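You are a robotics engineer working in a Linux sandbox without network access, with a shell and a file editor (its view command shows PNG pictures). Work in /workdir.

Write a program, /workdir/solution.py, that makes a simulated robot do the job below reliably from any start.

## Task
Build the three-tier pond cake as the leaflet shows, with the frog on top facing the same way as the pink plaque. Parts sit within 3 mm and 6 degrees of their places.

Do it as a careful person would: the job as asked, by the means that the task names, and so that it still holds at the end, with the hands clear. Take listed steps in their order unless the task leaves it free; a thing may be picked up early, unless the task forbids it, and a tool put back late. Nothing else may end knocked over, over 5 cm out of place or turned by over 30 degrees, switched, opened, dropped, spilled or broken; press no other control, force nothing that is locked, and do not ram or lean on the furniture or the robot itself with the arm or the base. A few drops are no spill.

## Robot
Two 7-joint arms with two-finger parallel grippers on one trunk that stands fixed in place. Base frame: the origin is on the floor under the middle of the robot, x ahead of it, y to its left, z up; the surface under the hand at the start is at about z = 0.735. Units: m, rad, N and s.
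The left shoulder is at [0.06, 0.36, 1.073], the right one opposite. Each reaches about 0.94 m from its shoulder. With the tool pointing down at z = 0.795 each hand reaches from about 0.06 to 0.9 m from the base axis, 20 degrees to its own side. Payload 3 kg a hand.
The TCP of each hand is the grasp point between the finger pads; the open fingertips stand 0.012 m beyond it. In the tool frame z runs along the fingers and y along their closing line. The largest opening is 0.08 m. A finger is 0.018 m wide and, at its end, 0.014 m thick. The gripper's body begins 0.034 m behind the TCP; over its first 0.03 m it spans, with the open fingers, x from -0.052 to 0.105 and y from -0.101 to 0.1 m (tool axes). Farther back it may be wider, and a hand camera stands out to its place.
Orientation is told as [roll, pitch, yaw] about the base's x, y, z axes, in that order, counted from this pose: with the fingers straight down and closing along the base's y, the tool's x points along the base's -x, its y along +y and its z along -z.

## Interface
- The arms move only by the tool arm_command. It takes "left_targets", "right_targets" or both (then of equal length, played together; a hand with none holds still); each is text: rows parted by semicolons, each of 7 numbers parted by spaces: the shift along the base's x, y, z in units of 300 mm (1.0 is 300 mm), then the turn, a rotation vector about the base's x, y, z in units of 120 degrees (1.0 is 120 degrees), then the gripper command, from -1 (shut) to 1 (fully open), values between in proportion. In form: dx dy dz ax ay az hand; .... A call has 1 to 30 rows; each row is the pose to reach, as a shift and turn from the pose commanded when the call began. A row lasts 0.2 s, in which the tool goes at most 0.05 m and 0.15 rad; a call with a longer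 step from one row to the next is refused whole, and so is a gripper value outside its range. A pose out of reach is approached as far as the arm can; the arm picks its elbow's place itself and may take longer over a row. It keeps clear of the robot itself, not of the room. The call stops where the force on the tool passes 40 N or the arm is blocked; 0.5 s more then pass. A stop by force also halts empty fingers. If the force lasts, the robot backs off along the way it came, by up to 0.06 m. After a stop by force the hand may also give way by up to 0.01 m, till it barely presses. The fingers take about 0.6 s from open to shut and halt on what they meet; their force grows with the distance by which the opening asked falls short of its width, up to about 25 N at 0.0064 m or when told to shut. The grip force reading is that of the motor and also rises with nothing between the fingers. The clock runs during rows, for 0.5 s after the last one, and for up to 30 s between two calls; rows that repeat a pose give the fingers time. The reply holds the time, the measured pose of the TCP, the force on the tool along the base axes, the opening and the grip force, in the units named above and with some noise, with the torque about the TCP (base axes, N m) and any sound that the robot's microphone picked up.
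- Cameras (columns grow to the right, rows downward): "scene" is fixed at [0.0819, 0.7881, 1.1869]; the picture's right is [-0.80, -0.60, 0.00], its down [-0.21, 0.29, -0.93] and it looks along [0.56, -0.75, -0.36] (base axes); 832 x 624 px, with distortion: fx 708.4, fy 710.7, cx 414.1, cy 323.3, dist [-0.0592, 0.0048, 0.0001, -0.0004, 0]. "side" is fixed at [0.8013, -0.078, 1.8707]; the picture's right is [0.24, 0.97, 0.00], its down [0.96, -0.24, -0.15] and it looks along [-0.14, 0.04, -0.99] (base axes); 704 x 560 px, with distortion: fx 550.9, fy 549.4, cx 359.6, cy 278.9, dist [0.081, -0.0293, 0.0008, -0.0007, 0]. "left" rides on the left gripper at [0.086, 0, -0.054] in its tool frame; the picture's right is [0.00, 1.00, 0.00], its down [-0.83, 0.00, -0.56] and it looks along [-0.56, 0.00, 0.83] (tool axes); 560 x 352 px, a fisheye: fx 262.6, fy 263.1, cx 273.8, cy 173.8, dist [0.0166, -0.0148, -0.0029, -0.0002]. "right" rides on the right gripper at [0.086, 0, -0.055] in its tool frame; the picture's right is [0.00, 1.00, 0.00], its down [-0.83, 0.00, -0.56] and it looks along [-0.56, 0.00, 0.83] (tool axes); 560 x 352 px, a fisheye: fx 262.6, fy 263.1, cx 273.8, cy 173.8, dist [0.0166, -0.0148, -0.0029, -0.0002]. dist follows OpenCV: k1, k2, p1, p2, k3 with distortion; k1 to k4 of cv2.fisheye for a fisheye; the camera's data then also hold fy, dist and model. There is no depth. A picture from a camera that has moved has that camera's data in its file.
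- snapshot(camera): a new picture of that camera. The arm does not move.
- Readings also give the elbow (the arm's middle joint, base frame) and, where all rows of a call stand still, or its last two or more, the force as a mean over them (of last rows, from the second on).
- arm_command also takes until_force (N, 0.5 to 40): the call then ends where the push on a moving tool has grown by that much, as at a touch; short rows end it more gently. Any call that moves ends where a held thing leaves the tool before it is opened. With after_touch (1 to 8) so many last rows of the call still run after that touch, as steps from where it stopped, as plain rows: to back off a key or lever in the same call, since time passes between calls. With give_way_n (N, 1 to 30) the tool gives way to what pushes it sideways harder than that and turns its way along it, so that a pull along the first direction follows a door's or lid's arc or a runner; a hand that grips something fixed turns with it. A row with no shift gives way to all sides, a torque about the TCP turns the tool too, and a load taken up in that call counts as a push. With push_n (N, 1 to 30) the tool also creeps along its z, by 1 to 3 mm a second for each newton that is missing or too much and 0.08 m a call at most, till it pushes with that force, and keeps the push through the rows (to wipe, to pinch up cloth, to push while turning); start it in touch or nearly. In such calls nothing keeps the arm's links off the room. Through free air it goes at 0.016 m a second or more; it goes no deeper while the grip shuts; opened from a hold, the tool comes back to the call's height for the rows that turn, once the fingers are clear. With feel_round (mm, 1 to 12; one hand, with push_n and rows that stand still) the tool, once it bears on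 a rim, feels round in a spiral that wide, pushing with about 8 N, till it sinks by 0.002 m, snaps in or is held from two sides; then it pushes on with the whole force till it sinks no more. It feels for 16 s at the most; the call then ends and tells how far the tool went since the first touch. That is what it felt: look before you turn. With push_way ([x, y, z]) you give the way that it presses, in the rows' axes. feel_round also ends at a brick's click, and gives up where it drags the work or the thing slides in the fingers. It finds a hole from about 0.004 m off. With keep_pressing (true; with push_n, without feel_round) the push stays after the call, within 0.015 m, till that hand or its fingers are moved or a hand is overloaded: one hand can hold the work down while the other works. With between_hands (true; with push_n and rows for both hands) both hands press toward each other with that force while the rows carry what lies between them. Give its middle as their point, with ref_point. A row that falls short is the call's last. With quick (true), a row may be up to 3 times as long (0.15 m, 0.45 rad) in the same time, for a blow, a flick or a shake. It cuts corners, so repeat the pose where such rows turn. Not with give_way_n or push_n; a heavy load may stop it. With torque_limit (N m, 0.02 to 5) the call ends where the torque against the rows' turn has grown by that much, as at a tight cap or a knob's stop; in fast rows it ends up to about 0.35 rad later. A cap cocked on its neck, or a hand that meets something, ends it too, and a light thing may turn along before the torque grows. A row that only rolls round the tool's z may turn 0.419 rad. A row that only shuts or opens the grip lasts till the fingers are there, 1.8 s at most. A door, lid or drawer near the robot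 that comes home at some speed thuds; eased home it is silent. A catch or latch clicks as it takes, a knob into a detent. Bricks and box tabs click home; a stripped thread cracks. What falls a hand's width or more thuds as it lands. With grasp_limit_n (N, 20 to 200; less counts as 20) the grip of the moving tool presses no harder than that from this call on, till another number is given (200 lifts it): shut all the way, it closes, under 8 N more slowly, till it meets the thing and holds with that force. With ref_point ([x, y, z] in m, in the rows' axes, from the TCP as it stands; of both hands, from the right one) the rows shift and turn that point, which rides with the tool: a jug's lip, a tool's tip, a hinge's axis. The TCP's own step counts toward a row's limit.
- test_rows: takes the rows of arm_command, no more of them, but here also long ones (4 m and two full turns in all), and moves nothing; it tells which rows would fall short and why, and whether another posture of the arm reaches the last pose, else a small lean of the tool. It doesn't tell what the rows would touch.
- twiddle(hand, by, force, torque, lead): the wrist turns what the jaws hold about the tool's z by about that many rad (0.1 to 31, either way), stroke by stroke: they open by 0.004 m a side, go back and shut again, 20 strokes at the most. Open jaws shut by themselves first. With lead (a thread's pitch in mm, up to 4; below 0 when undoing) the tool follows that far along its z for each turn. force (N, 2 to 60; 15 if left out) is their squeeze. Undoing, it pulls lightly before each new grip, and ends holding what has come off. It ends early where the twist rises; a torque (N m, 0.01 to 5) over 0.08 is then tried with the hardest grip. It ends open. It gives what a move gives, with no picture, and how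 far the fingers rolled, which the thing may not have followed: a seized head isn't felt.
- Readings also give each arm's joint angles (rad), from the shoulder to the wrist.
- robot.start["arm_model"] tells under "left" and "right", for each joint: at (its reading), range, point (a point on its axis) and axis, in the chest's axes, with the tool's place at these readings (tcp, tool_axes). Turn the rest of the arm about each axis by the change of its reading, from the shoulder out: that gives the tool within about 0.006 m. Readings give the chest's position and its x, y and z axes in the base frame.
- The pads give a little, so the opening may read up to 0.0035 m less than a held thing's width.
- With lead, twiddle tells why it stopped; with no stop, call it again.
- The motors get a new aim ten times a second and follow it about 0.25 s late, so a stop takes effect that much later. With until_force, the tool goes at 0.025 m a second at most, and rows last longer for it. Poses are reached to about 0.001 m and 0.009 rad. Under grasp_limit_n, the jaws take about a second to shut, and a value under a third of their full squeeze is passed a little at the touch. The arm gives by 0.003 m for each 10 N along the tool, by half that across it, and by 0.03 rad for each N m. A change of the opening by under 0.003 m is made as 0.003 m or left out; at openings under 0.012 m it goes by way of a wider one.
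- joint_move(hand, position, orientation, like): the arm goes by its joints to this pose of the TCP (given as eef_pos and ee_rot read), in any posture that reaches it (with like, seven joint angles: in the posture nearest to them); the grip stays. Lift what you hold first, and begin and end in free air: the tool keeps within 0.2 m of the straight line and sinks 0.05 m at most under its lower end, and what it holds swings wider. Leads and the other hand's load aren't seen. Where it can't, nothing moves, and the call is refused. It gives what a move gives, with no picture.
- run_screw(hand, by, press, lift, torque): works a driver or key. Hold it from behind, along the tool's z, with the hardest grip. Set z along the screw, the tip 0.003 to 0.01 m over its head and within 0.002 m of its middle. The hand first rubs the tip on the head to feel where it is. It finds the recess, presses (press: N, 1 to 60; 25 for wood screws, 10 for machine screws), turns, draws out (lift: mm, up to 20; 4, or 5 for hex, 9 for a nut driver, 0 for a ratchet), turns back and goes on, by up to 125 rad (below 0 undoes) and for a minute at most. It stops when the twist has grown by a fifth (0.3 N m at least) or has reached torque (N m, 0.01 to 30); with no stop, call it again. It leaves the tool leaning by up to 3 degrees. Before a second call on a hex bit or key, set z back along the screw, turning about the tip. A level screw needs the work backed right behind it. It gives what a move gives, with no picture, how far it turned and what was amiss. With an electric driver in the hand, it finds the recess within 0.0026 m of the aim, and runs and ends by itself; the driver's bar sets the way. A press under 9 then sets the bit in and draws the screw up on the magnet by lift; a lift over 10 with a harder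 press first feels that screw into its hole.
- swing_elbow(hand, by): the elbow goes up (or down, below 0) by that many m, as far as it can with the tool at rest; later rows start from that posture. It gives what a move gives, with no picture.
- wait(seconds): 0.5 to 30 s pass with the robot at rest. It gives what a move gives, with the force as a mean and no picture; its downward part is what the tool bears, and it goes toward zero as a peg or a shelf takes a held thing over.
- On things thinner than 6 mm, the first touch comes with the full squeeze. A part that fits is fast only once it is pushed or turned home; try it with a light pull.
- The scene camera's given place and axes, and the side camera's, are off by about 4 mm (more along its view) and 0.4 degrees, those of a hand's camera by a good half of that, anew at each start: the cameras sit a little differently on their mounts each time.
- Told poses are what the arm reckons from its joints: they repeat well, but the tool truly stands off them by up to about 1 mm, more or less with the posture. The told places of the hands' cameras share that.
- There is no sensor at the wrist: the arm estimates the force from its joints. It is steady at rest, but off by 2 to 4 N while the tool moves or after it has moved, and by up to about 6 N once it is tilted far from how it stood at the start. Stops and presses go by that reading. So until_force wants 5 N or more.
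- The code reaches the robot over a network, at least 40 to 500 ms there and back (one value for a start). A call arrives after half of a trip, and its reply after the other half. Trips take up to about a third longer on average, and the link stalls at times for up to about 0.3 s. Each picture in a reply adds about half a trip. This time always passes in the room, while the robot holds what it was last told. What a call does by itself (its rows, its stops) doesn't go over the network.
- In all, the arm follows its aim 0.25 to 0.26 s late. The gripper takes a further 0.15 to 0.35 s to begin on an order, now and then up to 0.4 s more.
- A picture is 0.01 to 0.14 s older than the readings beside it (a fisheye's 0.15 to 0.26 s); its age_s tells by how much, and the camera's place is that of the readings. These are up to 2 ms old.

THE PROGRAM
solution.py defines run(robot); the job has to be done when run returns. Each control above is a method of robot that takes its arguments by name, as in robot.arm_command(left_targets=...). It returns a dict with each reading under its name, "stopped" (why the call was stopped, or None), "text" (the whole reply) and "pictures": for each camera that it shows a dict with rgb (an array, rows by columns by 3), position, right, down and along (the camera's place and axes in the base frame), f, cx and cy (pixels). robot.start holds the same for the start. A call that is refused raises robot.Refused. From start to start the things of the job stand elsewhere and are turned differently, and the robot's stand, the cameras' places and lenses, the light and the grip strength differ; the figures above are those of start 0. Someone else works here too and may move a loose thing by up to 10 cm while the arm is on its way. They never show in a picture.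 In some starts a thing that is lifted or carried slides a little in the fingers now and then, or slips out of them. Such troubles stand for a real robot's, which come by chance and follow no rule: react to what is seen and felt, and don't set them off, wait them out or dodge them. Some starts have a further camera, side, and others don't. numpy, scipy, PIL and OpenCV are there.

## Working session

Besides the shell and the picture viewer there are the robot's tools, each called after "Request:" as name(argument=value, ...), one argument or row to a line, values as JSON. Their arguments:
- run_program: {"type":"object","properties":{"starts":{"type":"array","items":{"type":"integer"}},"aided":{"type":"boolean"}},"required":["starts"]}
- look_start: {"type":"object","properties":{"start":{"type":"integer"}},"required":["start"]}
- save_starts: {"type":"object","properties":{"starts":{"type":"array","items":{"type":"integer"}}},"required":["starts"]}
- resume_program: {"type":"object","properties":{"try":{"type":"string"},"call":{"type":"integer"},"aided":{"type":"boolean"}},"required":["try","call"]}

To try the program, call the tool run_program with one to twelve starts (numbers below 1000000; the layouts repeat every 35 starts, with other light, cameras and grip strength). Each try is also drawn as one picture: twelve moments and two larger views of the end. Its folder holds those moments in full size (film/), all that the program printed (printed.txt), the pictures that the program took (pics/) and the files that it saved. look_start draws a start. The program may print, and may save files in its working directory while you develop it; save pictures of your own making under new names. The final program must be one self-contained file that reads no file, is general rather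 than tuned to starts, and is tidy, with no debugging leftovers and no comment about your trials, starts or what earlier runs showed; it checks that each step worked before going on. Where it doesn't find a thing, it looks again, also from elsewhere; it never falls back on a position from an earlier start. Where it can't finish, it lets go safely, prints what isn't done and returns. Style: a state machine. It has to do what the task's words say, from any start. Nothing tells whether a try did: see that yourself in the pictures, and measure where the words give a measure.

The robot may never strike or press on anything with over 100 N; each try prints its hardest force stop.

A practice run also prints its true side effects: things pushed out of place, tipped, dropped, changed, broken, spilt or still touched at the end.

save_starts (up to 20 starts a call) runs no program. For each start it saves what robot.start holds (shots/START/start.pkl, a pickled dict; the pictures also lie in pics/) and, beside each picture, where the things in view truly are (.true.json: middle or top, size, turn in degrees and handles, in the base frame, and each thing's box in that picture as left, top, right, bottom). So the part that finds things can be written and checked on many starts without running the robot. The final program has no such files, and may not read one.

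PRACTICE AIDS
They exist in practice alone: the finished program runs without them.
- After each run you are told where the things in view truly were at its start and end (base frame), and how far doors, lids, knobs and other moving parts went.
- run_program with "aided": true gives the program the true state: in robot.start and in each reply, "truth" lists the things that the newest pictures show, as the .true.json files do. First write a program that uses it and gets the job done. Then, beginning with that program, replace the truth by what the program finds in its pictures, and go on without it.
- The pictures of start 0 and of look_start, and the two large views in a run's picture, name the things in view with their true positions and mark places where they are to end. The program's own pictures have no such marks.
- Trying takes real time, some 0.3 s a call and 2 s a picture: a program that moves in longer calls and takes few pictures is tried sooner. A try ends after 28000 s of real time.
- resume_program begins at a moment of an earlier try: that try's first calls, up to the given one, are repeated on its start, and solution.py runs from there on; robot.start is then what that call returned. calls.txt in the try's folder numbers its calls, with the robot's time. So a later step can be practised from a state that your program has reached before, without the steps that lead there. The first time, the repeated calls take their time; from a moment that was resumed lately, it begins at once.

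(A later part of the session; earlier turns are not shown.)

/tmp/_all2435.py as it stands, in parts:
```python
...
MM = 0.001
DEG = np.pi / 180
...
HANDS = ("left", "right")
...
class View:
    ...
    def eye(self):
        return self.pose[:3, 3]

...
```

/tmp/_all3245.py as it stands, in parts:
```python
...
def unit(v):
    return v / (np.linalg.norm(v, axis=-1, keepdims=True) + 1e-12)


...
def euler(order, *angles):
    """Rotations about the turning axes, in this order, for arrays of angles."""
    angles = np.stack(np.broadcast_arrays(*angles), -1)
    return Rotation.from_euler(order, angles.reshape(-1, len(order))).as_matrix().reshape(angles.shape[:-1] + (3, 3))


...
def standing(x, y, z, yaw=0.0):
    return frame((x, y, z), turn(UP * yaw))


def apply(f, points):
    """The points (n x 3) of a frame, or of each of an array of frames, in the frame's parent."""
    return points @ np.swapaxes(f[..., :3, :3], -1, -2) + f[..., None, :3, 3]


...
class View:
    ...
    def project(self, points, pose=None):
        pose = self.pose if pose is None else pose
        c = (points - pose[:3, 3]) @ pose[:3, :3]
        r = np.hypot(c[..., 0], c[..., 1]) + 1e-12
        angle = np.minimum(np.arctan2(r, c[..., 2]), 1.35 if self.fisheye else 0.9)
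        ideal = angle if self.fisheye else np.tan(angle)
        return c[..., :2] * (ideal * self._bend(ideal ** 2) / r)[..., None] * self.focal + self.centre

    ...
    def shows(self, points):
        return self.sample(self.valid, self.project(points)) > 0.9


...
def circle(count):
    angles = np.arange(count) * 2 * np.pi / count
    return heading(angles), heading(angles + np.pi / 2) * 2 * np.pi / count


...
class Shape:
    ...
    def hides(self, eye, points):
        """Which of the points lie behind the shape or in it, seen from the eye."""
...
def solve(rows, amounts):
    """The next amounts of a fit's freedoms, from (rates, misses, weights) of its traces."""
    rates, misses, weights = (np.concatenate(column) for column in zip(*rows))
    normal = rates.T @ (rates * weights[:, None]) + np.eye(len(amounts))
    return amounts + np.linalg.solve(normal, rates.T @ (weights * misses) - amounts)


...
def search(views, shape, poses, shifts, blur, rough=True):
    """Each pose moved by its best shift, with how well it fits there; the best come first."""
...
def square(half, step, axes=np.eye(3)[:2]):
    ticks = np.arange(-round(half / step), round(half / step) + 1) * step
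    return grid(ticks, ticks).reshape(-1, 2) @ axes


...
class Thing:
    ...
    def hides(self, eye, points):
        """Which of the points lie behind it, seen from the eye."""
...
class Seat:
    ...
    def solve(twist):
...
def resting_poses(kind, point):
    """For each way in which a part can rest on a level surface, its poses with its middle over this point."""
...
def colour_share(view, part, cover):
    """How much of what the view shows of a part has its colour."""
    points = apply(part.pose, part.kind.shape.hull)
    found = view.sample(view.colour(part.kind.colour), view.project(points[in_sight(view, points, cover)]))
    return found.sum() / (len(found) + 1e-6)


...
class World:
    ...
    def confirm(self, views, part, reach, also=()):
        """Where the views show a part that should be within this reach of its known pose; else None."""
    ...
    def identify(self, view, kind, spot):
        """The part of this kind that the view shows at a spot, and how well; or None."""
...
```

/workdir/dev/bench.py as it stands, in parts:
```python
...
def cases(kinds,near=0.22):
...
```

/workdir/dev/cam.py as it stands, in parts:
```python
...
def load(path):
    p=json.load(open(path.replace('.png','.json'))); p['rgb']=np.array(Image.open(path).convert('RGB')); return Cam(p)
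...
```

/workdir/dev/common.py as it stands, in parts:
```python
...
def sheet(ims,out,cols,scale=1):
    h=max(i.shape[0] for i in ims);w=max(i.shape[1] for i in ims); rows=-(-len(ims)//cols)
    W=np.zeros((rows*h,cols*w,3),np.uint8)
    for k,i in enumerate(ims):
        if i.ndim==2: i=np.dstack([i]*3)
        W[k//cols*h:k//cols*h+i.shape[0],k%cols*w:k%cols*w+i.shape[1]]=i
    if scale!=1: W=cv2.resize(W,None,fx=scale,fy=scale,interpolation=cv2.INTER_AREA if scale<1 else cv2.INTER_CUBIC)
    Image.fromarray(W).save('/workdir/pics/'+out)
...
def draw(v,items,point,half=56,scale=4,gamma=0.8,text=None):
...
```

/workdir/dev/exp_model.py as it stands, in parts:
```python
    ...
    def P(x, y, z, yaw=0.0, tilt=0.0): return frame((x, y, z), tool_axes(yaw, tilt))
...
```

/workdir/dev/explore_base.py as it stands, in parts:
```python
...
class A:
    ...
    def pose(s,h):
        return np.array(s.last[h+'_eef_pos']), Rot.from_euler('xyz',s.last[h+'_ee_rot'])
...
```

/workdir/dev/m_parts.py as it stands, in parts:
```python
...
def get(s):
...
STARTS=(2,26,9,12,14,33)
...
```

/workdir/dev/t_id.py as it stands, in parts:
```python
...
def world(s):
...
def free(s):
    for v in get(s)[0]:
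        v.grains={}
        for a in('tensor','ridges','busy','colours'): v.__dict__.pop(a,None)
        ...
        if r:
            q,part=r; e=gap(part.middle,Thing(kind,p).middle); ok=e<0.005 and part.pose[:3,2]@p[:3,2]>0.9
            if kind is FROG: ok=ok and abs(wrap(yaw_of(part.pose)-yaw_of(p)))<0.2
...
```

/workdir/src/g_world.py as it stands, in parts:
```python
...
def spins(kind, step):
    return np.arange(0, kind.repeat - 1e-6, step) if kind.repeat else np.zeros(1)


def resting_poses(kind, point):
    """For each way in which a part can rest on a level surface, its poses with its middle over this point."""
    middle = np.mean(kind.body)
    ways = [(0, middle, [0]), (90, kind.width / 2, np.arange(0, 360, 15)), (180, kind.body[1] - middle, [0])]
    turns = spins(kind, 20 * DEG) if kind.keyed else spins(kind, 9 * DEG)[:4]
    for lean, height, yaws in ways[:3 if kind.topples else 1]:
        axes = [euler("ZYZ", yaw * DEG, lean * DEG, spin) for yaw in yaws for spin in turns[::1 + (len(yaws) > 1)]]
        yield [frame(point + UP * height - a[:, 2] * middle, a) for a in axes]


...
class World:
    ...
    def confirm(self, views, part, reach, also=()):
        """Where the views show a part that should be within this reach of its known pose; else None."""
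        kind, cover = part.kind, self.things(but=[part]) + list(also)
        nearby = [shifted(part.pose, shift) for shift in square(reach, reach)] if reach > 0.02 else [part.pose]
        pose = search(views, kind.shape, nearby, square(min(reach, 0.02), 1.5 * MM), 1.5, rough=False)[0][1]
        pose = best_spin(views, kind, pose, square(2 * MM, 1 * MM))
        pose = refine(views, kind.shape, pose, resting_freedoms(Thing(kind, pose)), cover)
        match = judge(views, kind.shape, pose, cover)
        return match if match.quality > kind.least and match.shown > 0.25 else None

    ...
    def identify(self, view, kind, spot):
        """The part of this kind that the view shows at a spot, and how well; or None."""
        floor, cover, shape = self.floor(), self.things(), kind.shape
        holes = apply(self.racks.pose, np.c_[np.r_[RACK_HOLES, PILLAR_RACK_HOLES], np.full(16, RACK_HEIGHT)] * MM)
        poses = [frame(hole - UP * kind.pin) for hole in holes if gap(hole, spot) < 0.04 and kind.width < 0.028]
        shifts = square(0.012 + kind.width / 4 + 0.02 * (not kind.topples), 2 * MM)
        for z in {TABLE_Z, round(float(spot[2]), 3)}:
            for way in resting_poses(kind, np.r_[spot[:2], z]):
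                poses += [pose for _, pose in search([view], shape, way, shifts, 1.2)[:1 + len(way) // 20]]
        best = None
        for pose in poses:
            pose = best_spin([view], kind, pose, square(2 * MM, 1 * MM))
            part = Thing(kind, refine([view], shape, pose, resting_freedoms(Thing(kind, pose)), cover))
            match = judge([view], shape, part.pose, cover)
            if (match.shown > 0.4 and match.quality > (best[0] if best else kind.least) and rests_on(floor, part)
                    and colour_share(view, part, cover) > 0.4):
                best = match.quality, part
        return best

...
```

View /workdir/pics/o.png

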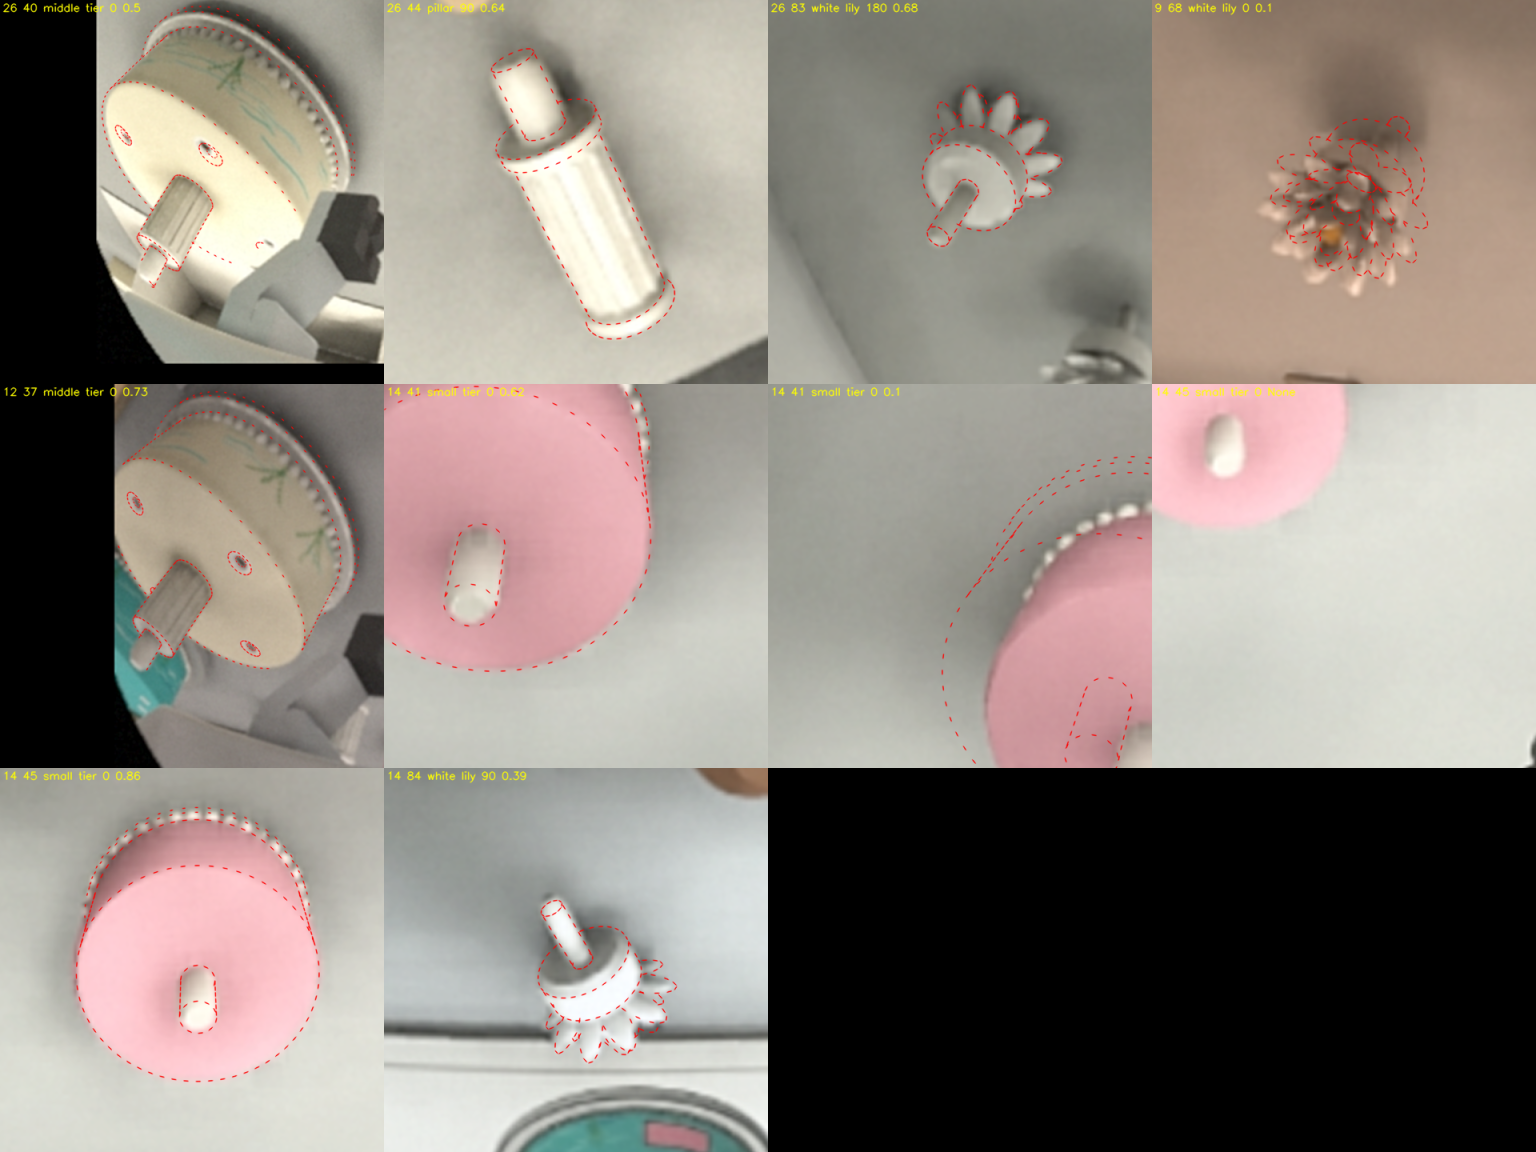

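```bash
cd /workdir/dev; cat > t_id3.py <<'E'
from t_id import *
C=cases(PARTS)
for s,v,kind,p,t in C:
    if s==26 or (s==9 and v.call==68):
        if t['tilt']==90: continue
        W=world(s)
        m=W.confirm([v],Thing(kind,p),0.01)
        c=(np.array(t['centre'])-v.eye)@v.pose[:3,:3]
        print(s,v.call,v.hand,kind.name,t['tilt'],np.round(np.array(t['centre'])*1000),'err',np.round((m.pose-p)[:2,3]*1000,1),'q %.2f'%m.quality,'off-axis %.0f'%(np.degrees(np.arccos(unit(c)[2]))),'col %.2f'%colour_share(v,Thing(kind,m.pose),[]),'age',v.picture.get('age_s'), get(s)[1][v.call-1][0])
E
python t_id3.py
```

```text
26 21 left pillar 0 [562. 157. 765.] err [ 0.3 -0.2] q 1.02 off-axis 38 col 1.00 age 0.26 arm_command
26 21 left white lily 0 [566.  58. 753.] err [ 1.2 -0. ] q 0.41 off-axis 0 col 0.94 age 0.26 arm_command
26 21 left white lily 0 [545.  -6. 753.] err [0.5 0.3] q 0.46 off-axis 25 col 0.98 age 0.26 arm_command
26 25 left pillar 0 [562. 157. 765.] err [0.2 0.2] q 1.09 off-axis 1 col 1.00 age 0.242 arm_command
26 25 left white lily 0 [566.  58. 753.] err [1.1 0.6] q 0.48 off-axis 36 col 0.97 age 0.242 arm_command
26 29 left pillar 0 [562. 157. 765.] err [0.5 4.9] q 0.62 off-axis 49 col 1.00 age 0.245 arm_command
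26 29 left pillar 0 [720. 224. 765.] err [-2.3  1.5] q 0.87 off-axis 19 col 1.00 age 0.245 arm_command
26 29 left pillar 0 [664. 283. 765.] err [-1.2  0.9] q 0.96 off-axis 1 col 1.00 age 0.245 arm_command
26 33 left pillar 0 [720. 224. 765.] err [-1.1 -0.3] q 0.94 off-axis 1 col 1.00 age 0.24 arm_command
26 33 left pillar 0 [664. 283. 765.] err [ 0.3 -0.6] q 1.12 off-axis 32 col 1.00 age 0.24 arm_command
26 37 left middle tier 0 [895. 277. 787.] err [-0.8  1.2] q 0.92 off-axis 17 col 1.00 age 0.227 arm_command
26 40 left middle tier 0 [895. 277. 787.] err [-6.5  5. ] q 0.53 off-axis 49 col 1.00 age 0.232 arm_command
26 40 left small tier 0 [812. 415. 760.] err [-1.4 -0.5] q 0.49 off-axis 2 col 0.82 age 0.232 arm_command
26 48 left lily pad 0 [539. 368. 742.] err [-0.6  0.4] q 0.97 off-axis 2 col 0.94 age 0.233 arm_command
26 67 right white lily 0 [566.  58. 753.] err [-1.5  1.9] q 0.38 off-axis 17 col 1.00 age 0.215 arm_command
26 67 right white lily 0 [545.  -6. 753.] err [-1.7  1.8] q 0.39 off-axis 1 col 0.93 age 0.215 arm_command
26 71 right frog 0 [ 531. -178.  754.] err [-1.1  1.5] q 0.94 off-axis 1 col 0.80 age 0.206 arm_command
26 71 right pink lily 0 [ 576. -253.  755.] err [-1.6  1.3] q 0.30 off-axis 31 col 0.94 age 0.206 arm_command
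26 71 right yellow lily 0 [ 591. -322.  755.] err [-1.1  1.9] q 0.43 off-axis 49 col 0.89 age 0.206 arm_command
26 75 right frog 0 [ 531. -178.  754.] err [-0.2  1.3] q 0.81 off-axis 30 col 0.80 age 0.203 arm_command
26 75 right pink lily 0 [ 576. -253.  755.] err [-0.9  1.2] q 0.47 off-axis 2 col 0.93 age 0.203 arm_command
26 75 right yellow lily 0 [ 591. -322.  755.] err [0.1 1.6] q 0.50 off-axis 26 col 0.82 age 0.203 arm_command
26 79 right pink lily 0 [ 576. -253.  755.] err [-0.6  1.7] q 0.44 off-axis 23 col 0.96 age 0.211 arm_command
26 79 right yellow lily 0 [ 591. -322.  755.] err [-0.1  2. ] q 0.64 off-axis 2 col 0.84 age 0.211 arm_command
26 83 right yellow lily 0 [ 591. -322.  755.] err [-0.3  1.7] q 0.68 off-axis 35 col 0.83 age 0.211 arm_command
26 83 right white lily 180 [ 664. -466.  753.] err [-3.6  4.8] q 0.68 off-axis 29 col 1.00 age 0.211 arm_command
26 87 right yellow lily 0 [ 780. -427.  755.] err [0.5 2.4] q 0.21 off-axis 18 col 0.77 age 0.199 arm_command
26 87 right pink lily 0 [ 850. -322.  755.] err [-1.4  1.9] q 0.20 off-axis 22 col 0.82 age 0.199 arm_command
26 91 right yellow lily 0 [ 780. -427.  755.] err [-3.1  2. ] q 0.25 off-axis 40 col 0.86 age 0.192 arm_command
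26 91 right pink lily 0 [ 850. -322.  755.] err [-1.2  1.2] q 0.50 off-axis 10 col 0.97 age 0.192 arm_command
9 68 right frog 0 [ 496. -256.  754.] err [-0.7  1.5] q 0.72 off-axis 0 col 0.97 age 0.204 arm_command
9 68 right white lily 0 [ 501. -329.  753.] err [0.4 2.1] q 0.31 off-axis 26 col 0.98 age 0.204 arm_command
9 68 right pink lily 0 [ 502. -185.  755.] err [1.7 2.8] q 0.45 off-axis 25 col 0.97 age 0.204 arm_command
```

```bash
cd /workdir/dev; cat > t_lens.py <<'E'
from t_id import *
C=cases(PARTS,0.26); rows=[]; last=None
for s,v,kind,p,t in C:
    if t['tilt']>5: continue
    if last!=s:
        if last is not None: free(last)
        W=world(s); last=s
    m=W.confirm([v],Thing(kind,p),0.008)
    if not m or m.quality<0.3: continue
    mid=Thing(kind,p).middle; u0=v.project(mid); u1=v.project(mid+(m.pose-p)[:3,3])
    rows.append((s,v.hand=='left',*(u0-v.centre),*(u1-u0),np.linalg.norm(mid-v.eye),PARTS.index(kind)))
R=np.array(rows,float); np.save('/tmp/lens.npy',R)
import matplotlib; matplotlib.use('Agg'); import matplotlib.pyplot as plt
fig,ax=plt.subplots(3,4,figsize=(18,11))
for a,(s,h) in zip(ax.ravel(),[(s,h) for s in STARTS for h in (1,0)]):
    r=R[(R[:,0]==s)&(R[:,1]==h)]; a.quiver(r[:,2],r[:,3],r[:,4],r[:,5],r[:,7],angles='xy',scale_units='xy',scale=0.1,width=0.004,clim=(0,8),cmap='tab10'); a.set_xlim(-280,280); a.set_ylim(180,-180); a.set_title(f'{s} {"left" if h else "right"}')
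plt.tight_layout(); plt.savefig('/workdir/pics/o.png',dpi=80)
E
python t_lens.py 2>&1 | tail -3
```

```text
    import matplotlib; matplotlib.use('Agg'); import matplotlib.pyplot as plt
    ^^^^^^^^^^^^^^^^^
ModuleNotFoundError: No module named 'matplotlib'
```

```bash
cd /workdir/dev; sed -i '/import matplotlib/,$d' t_lens.py; cat > t_lens2.py <<'E'
from m_parts import *
R=np.load('/tmp/lens.npy'); ims=[]
for s in STARTS:
  for h in (1,0):
    r=R[(R[:,0]==s)&(R[:,1]==h)]; im=np.full((352,560,3),255,np.uint8); cv2.rectangle(im,(0,0),(559,351),(0,0,0))
    for q in r:
        a=q[2:4]+(280,176); b=a+10*q[4:6]
        cv2.circle(im,tuple(a.astype(int)),3,(0,0,255),-1); cv2.line(im,tuple(a.astype(int)),tuple(b.astype(int)),(255,0,0),2)
    cv2.putText(im,f'{s} {"left" if h else "right"}',(5,20),0,0.7,(0,0,0),2); ims.append(im)
sheet(ims,'o.png',4,0.7)
V=get(26)[0]
for h in HANDS:
    v=[v for v in V if v.hand==h][0]; print(v.focal,v.centre,np.round(v.dist*1000))
E
python t_lens2.py
```

```text
[262.6 263.1] [273.8 173.8] [ 17. -15.  -3.  -0.   0.]
[262.6 263.1] [273.8 173.8] [ 17. -15.  -3.  -0.   0.]
```

View /workdir/pics/o.png

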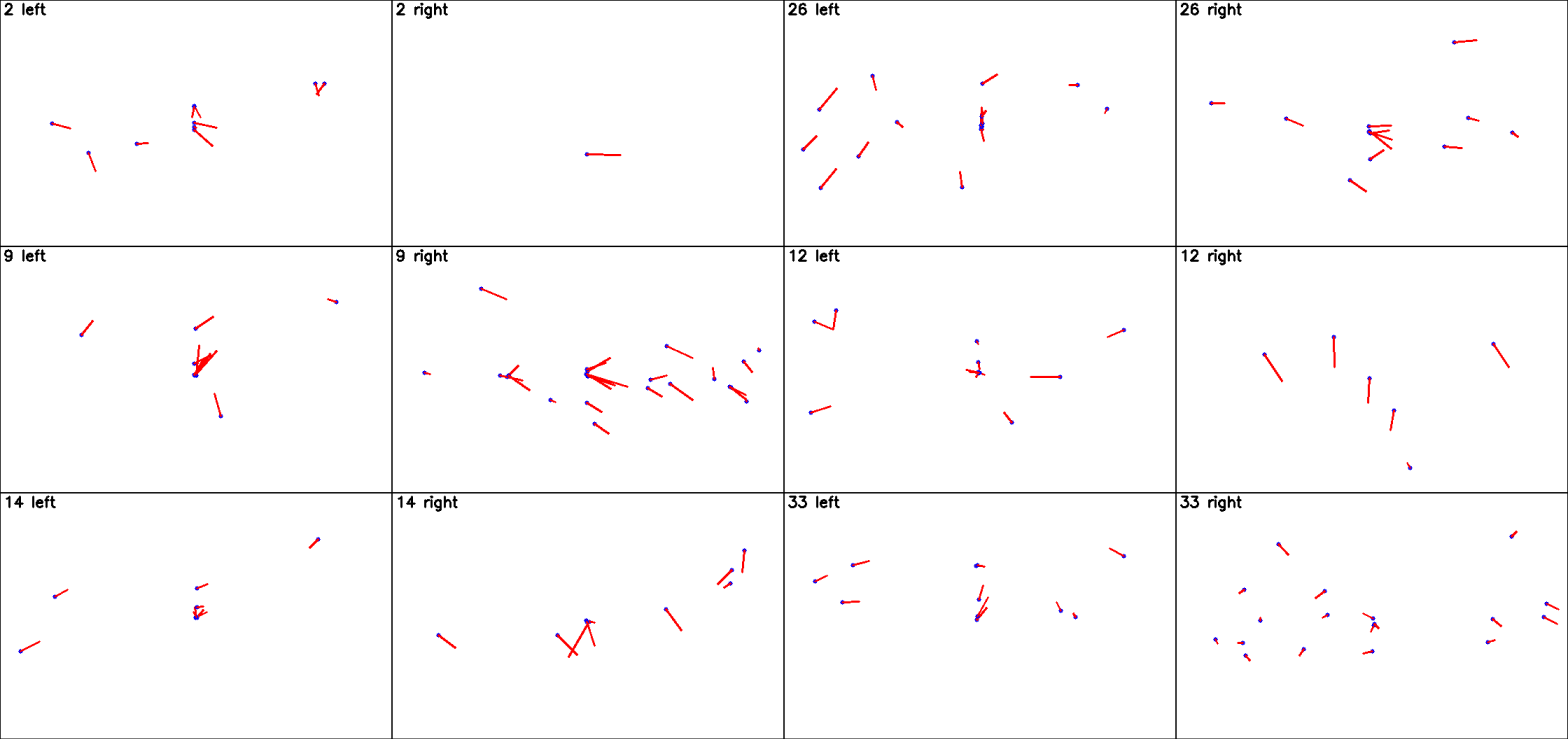

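```bash
cd /workdir/dev; cat > t_id4.py <<'E'
from t_id import *
C=cases([WHITE_LILY],0.45)
s,v,kind,p,t=[c for c in C if c[0]==26 and c[4]['tilt']==180][0]
print(t); V=get(26)[0]; W=world(26); ims=[]
for v in V:
    if np.linalg.norm(v.eye-t['centre'])<0.33 and v.shows(np.array(t['centre'])+square(0.01,0.01)).all():
        m=W.confirm([v],Thing(kind,p),0.01)
        print(v.call,v.tag[0],np.round((v.eye-t['centre'])*1000),np.round((m.pose-p)[:2,3]*1000,1),round(m.quality,2),[ (u['centre'],u['tilt']) for u in v.truth if u['tilt']>90])
        ims.append(draw(v,[(kind.shape,p)],t['centre'],40,4,text=v.call))
sheet(ims,'o.png',4)
s,v,kind,p,t=[c for c in C if c[0]==9 and c[1].call==68 and abs(c[4]['centre'][0]-0.501)<0.002][0]
W=world(9); sp=np.r_[t['centre'][:2],0.735]
for blur in (1.2,0.8):
  for way in resting_poses(kind,sp):
    print(blur,[(round(q,2),np.round((x-p)[:2,3]*1000)) for q,x in search([v],kind.shape,way,square(0.018,2*MM),blur)[:4]])
E
python t_id4.py
```

```text
{'name': 'white sugar lily', 'centre': [0.664, -0.466, 0.753], 'size': [0.022, 0.022, 0.037], 'yaw': 7.0, 'tilt': 180, 'foot_top_z': [0.735, 0.772]}
52 survey [-160.  127.  252.] [-2.7  3.7] 0.57 [([0.664, -0.466, 0.753], 180)]
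75 close [-171.  177.  127.] [-6.9  8.8] 0.53 [([0.664, -0.466, 0.753], 180)]
79 close [-154.  106.  127.] [-6.1  6. ] 0.57 [([0.664, -0.466, 0.753], 180)]
83 close [-90.  88. 128.] [-3.6  4.8] 0.68 [([0.664, -0.466, 0.753], 180)]
1.2 [(np.float64(0.2), array([-4.,  6.])), (np.float64(0.17), array([2., 4.])), (np.float64(0.15), array([2., 4.])), (np.float64(0.14), array([-2.,  4.]))]
1.2 [(np.float64(0.17), array([-1., 15.])), (np.float64(0.16), array([15., 19.])), (np.float64(0.16), array([11., 25.])), (np.float64(0.15), array([-4., 12.]))]
1.2 [(np.float64(0.1), array([-2., -2.])), (np.float64(0.1), array([ -6., -10.])), (np.float64(0.09), array([16., -8.])), (np.float64(0.07), array([-4., -4.]))]
0.8 [(np.float64(0.2), array([-4.,  6.])), (np.float64(0.18), array([2., 4.])), (np.float64(0.14), array([2., 4.])), (np.float64(0.13), array([-2.,  4.]))]
0.8 [(np.float64(0.17), array([-4., 12.])), (np.float64(0.16), array([-5., 15.])), (np.float64(0.16), array([-1., 15.])), (np.float64(0.16), array([ 5., 17.]))]
0.8 [(np.float64(0.11), array([16., -8.])), (np.float64(0.11), array([  2., -14.])), (np.float64(0.1), array([-2., -2.])), (np.float64(0.07), array([ 8., 12.]))]
```

View /workdir/pics/o.png

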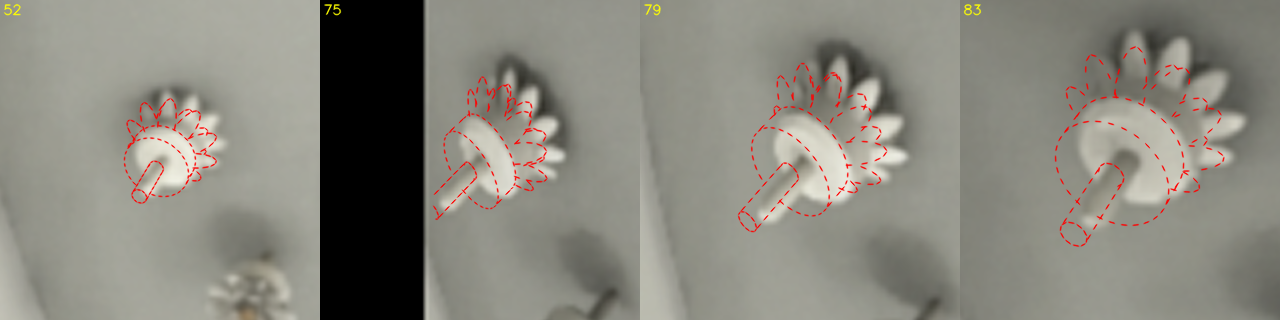

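```bash
cd /workdir/dev; cat > t_id5.py <<'E'
from t_id import *
C=cases([WHITE_LILY,YELLOW_LILY,PINK_LILY,PILLAR],0.3)
seen=set(); ims=[]
for s,v,kind,p,t in C:
    key=(s,tuple(t['centre']))
    if key in seen: continue
    seen.add(key)
    vs=[w for w in get(s)[0] if w.hand==v.hand and np.linalg.norm(w.eye-t['centre'])<0.3 and w.shows(np.array(t['centre'])+square(0.01,0.01)).all() and not Thing(CAKE,get(s)[2]).hides(w.eye,np.array([t['centre']]))[0]]
    if len(vs)<3 or t['tilt']==90 or (kind is not WHITE_LILY and len(seen)%3): continue
    W=world(s); A=[];b=[]
    for w in vs:
        m=W.confirm([w],Thing(kind,p),0.012)
        if not m or m.quality<0.25: continue
        mid=Thing(kind,m.pose).middle; d=unit(mid-w.eye); P=np.eye(3)-np.outer(d,d); A.append(P); b.append(P@(mid-Thing(kind,p).middle))
    if len(A)<3: continue
    x=np.linalg.solve(sum(A),sum(b)); print(s,v.hand,kind.name,t['tilt'],len(A),np.round(x*1000,1),'cond %.2f'%np.linalg.eigvalsh(sum(A))[0])
    free(s)
E
python t_id5.py
```

```text
2 left pillar 0 3 [ 1.5  0.5 -1.4] cond 0.43
26 left white lily 0 3 [0.7 0.5 0.5] cond 0.11
26 left pillar 0 4 [ 0.2 -0.3  0.5] cond 0.94
26 right yellow lily 0 5 [-0.3  1.6 -0. ] cond 0.77
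26 right white lily 180 3 [ 0.1  1.6 -5.6] cond 0.07
9 right white lily 0 3 [0.  2.4 0.8] cond 0.98
9 right white lily 0 3 [-1.1  1.5  1.8] cond 0.07
12 left pillar 0 3 [ 1.8 -1.  -2.3] cond 0.35
12 right white lily 0 3 [0.8 1.2 1.3] cond 0.74
14 right white lily 0 4 [1.4 1.  1.1] cond 1.90
33 right pink lily 0 4 [-0.1 -0.5  0.9] cond 0.65
33 right white lily 0 5 [-0.   0.   0.8] cond 0.57
```

```bash
cd /workdir/dev; cat > t_id6.py <<'E'
from t_id import *
C=cases([WHITE_LILY,YELLOW_LILY,PINK_LILY],0.25)
ims=[]
def obl(c): d=c[1].eye-c[4]['centre']; return d[2]/np.linalg.norm(d)
U=sorted([c for c in C if c[2] is WHITE_LILY and c[4]['tilt']==0],key=obl)[:5]
L=[c for c in C if c[4]['tilt']==90]
for s,v,kind,p,t in U+L:
    W=world(s)
    r=W.identify(v,kind,np.r_[t['centre'][:2],p[2,3] if t['tilt']==0 else 0.735]) if t['tilt'] else None
    q=r[1].pose if r else W.confirm([v],Thing(kind,p),0.008).pose
    print(s,v.call,kind.name,t['tilt'],t['size'],'centre in part frame',np.round(apply(np.linalg.inv(q),np.array([t['centre']]))*1000,1))
    a=draw(v,[],t['centre'],36,5,text=f'{s} {v.call}'); b=draw(v,[(kind.shape,q)],t['centre'],36,5); ims.append(np.vstack([a,b]))
sheet(ims[:10],'o.png',5,0.9)
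E
python t_id6.py
```

```text
12 68 white lily 0 [0.022, 0.022, 0.037] centre in part frame [[ 0.8  5.2 18. ]]
9 76 white lily 0 [0.022, 0.022, 0.037] centre in part frame [[-0.8  3.3 18. ]]
9 64 white lily 0 [0.022, 0.022, 0.037] centre in part frame [[-0.8  1.2 18. ]]
9 80 white lily 0 [0.022, 0.022, 0.037] centre in part frame [[-2.2  3.6 18. ]]
33 84 white lily 0 [0.022, 0.022, 0.037] centre in part frame [[-0.8 -0.3 18. ]]
14 80 yellow lily 90 [0.027, 0.027, 0.039] centre in part frame [[-0.5 -0.7 17.4]]
14 84 white lily 90 [0.022, 0.022, 0.037] centre in part frame [[-0.9  0.7 14.3]]
14 84 yellow lily 90 [0.027, 0.027, 0.039] centre in part frame [[-0.7 -1.9 17.6]]
14 92 white lily 90 [0.022, 0.022, 0.037] centre in part frame [[ 5.3 -8.6 26.8]]
```

View /workdir/pics/o.png

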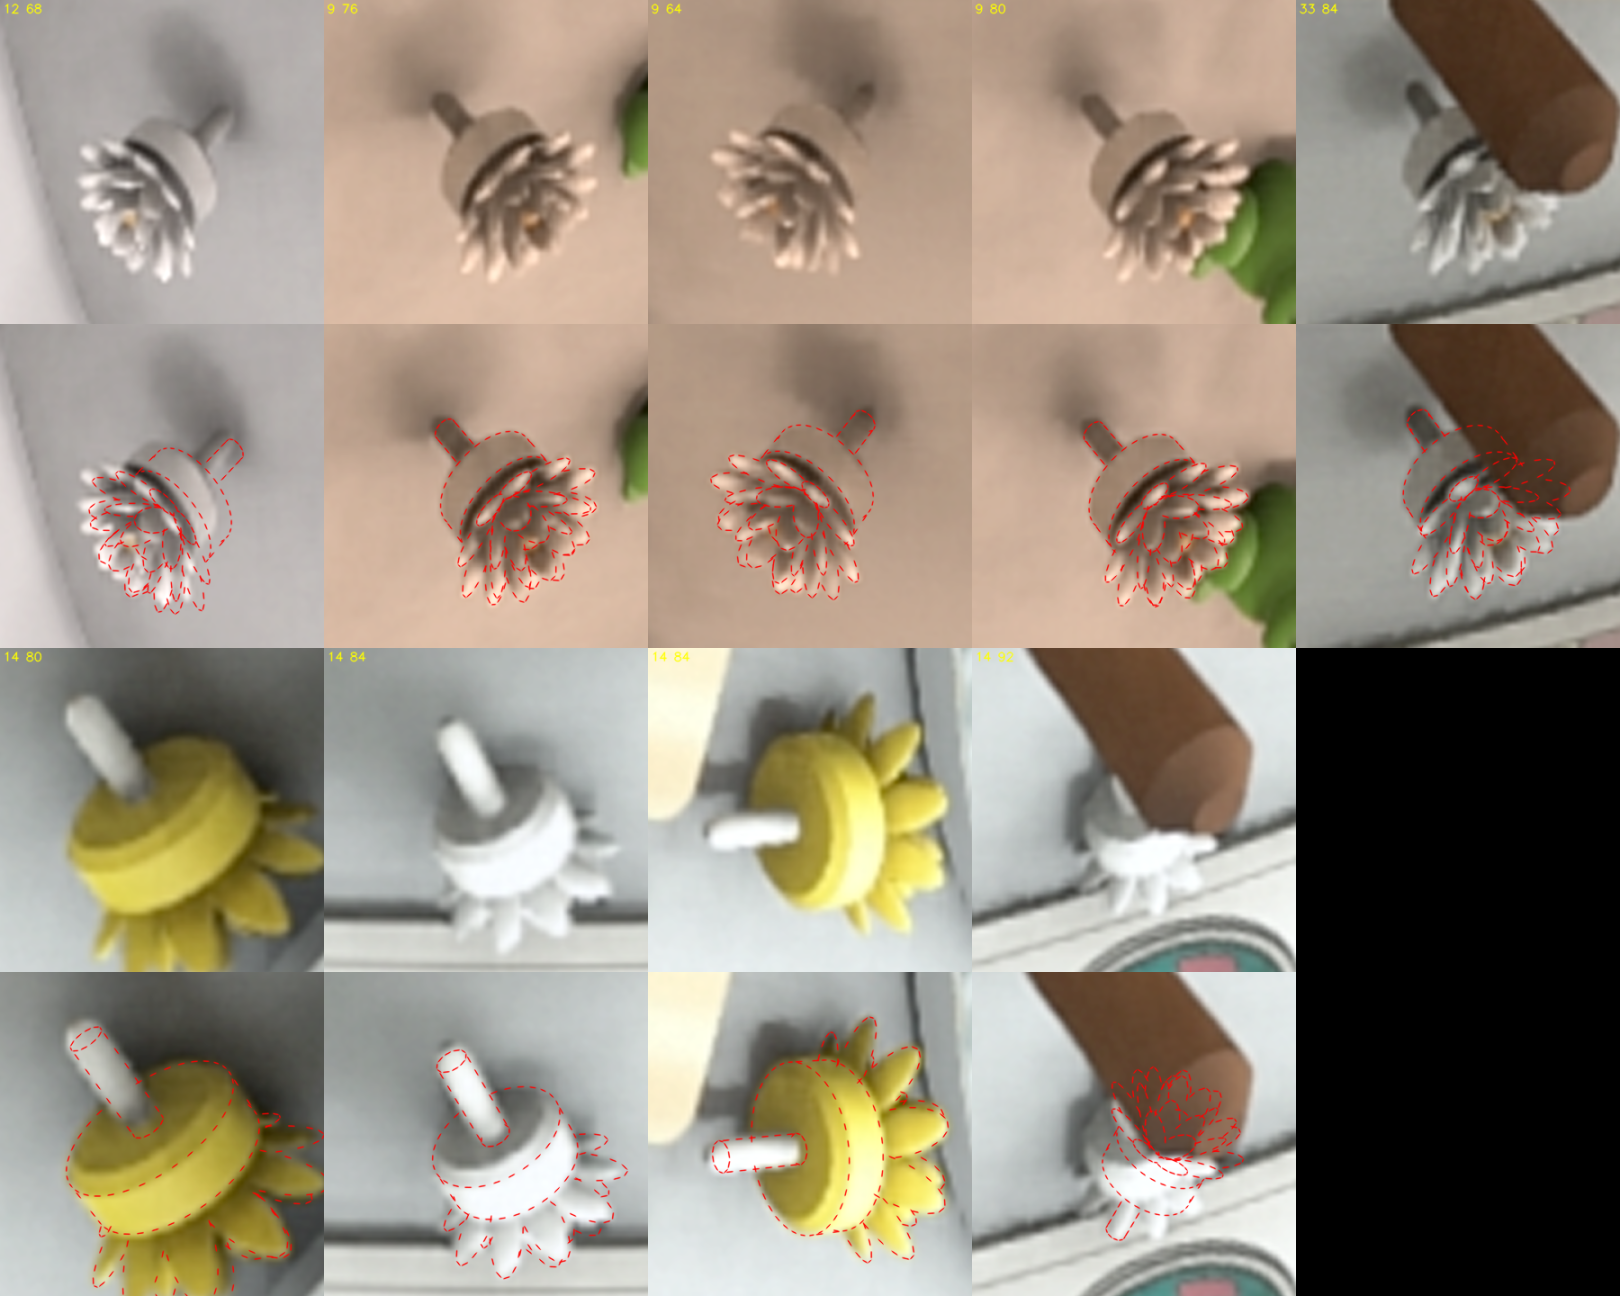

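```bash
cd /workdir; python - <<'E'
p='src/g_world.py'; s=open(p).read()
s=s.replace('''    turns = spins(kind, 20 * DEG) if kind.keyed else spins(kind, 9 * DEG)[:4]
    for lean, height, yaws in ways[:3 if kind.topples else 1]:
        axes = [euler("ZYZ", yaw * DEG, lean * DEG, spin) for yaw in yaws for spin in turns[::1 + (len(yaws) > 1)]]
''','''    for lean, height, yaws in ways[:3 if kind.topples else 1]:
        turns = spins(kind, (15 if len(yaws) == 1 else 45 if kind.keyed else 90) * DEG)
        axes = [euler("ZYZ", yaw * DEG, lean * DEG, spin) for yaw in yaws for spin in turns]
''')
s=s.replace('''        shifts = square(0.012 + kind.width / 4 + 0.02 * (not kind.topples), 2 * MM)
''','''        reach = 0.012 + kind.width / 4 + 0.02 * (not kind.topples)
        shifts = square(reach, max(np.linalg.norm(view.eye - spot) / 120, reach / 16))
''')
s=s.replace("search([view], shape, way, shifts, 1.2)[:1 + len(way) // 20]]","search([view], shape, way, shifts, 1.2)[:2 + len(way) // 20]]")
s=s.replace('''        pose = search(views, kind.shape, nearby, square(min(reach, 0.02), 1.5 * MM), 1.5, rough=False)[0][1]
''','''        turned = [pose @ standing(0, 0, 0, spin) for pose in nearby for spin in spins(kind, 15 * DEG)]
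        pose = search(views, kind.shape, turned, square(min(reach, 0.02), 1.2 * MM), 1.2)[0][1]
''')
open(p,'w').write(s)
E
cd dev; sed -i 's/ok=e<0.005 and part.pose\[:3,2\]@p\[:3,2\]>0.9/e=gap(part.pose[:3,3]+part.pose[:3,2]*gap(p[:3,3],t["centre"]),t["centre"]); ok=e<0.008 and (abs if t["tilt"]==90 else float)(part.pose[:3,2]@p[:3,2])>0.9/' t_id.py; time python t_id.py
```

```text
BAD 26 40 middle tier 0 dist 215 q 0.54 e 8 1.0
BAD 26 44 pillar 90 dist 167 q 0.63 e 17 0.0
BAD 14 41 small tier 0 dist 143 q 0.62 e 20 1.0
BAD 14 41 small tier 0 dist 134 q 0.19 e 32 -1.0
BAD 14 45 small tier 0 dist 215 q 0.00 e 0 None
('frog', 0) 7 ok 7 q [58. 61. 72.] t 0.61
('lily pad', 0) 6 ok 6 q [82. 87. 95.] t 0.21
('middle tier', 0) 4 ok 3 q [73. 75. 80.] t 0.23
('pillar', 0) 11 ok 11 q [ 91.  97. 102.] t 0.17
('pillar', 90) 2 ok 1 q [77. 77. 77.] t 0.15
('pink lily', 0) 8 ok 8 q [44. 50. 63.] t 0.60
('small tier', 0) 11 ok 8 q [49. 53. 72.] t 0.19
('white lily', 0) 29 ok 29 q [24. 31. 41.] t 0.39
('white lily', 90) 1 ok 1 q [37. 37. 37.] t 0.37
('white lily', 180) 1 ok 1 q [68. 68. 68.] t 0.37
('yellow lily', 0) 8 ok 8 q [44. 44. 60.] t 0.49
('yellow lily', 90) 2 ok 2 q [50. 52. 57.] t 0.40
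real	0m35.660s
user	1m7.072s
sys	0m0.435s
```

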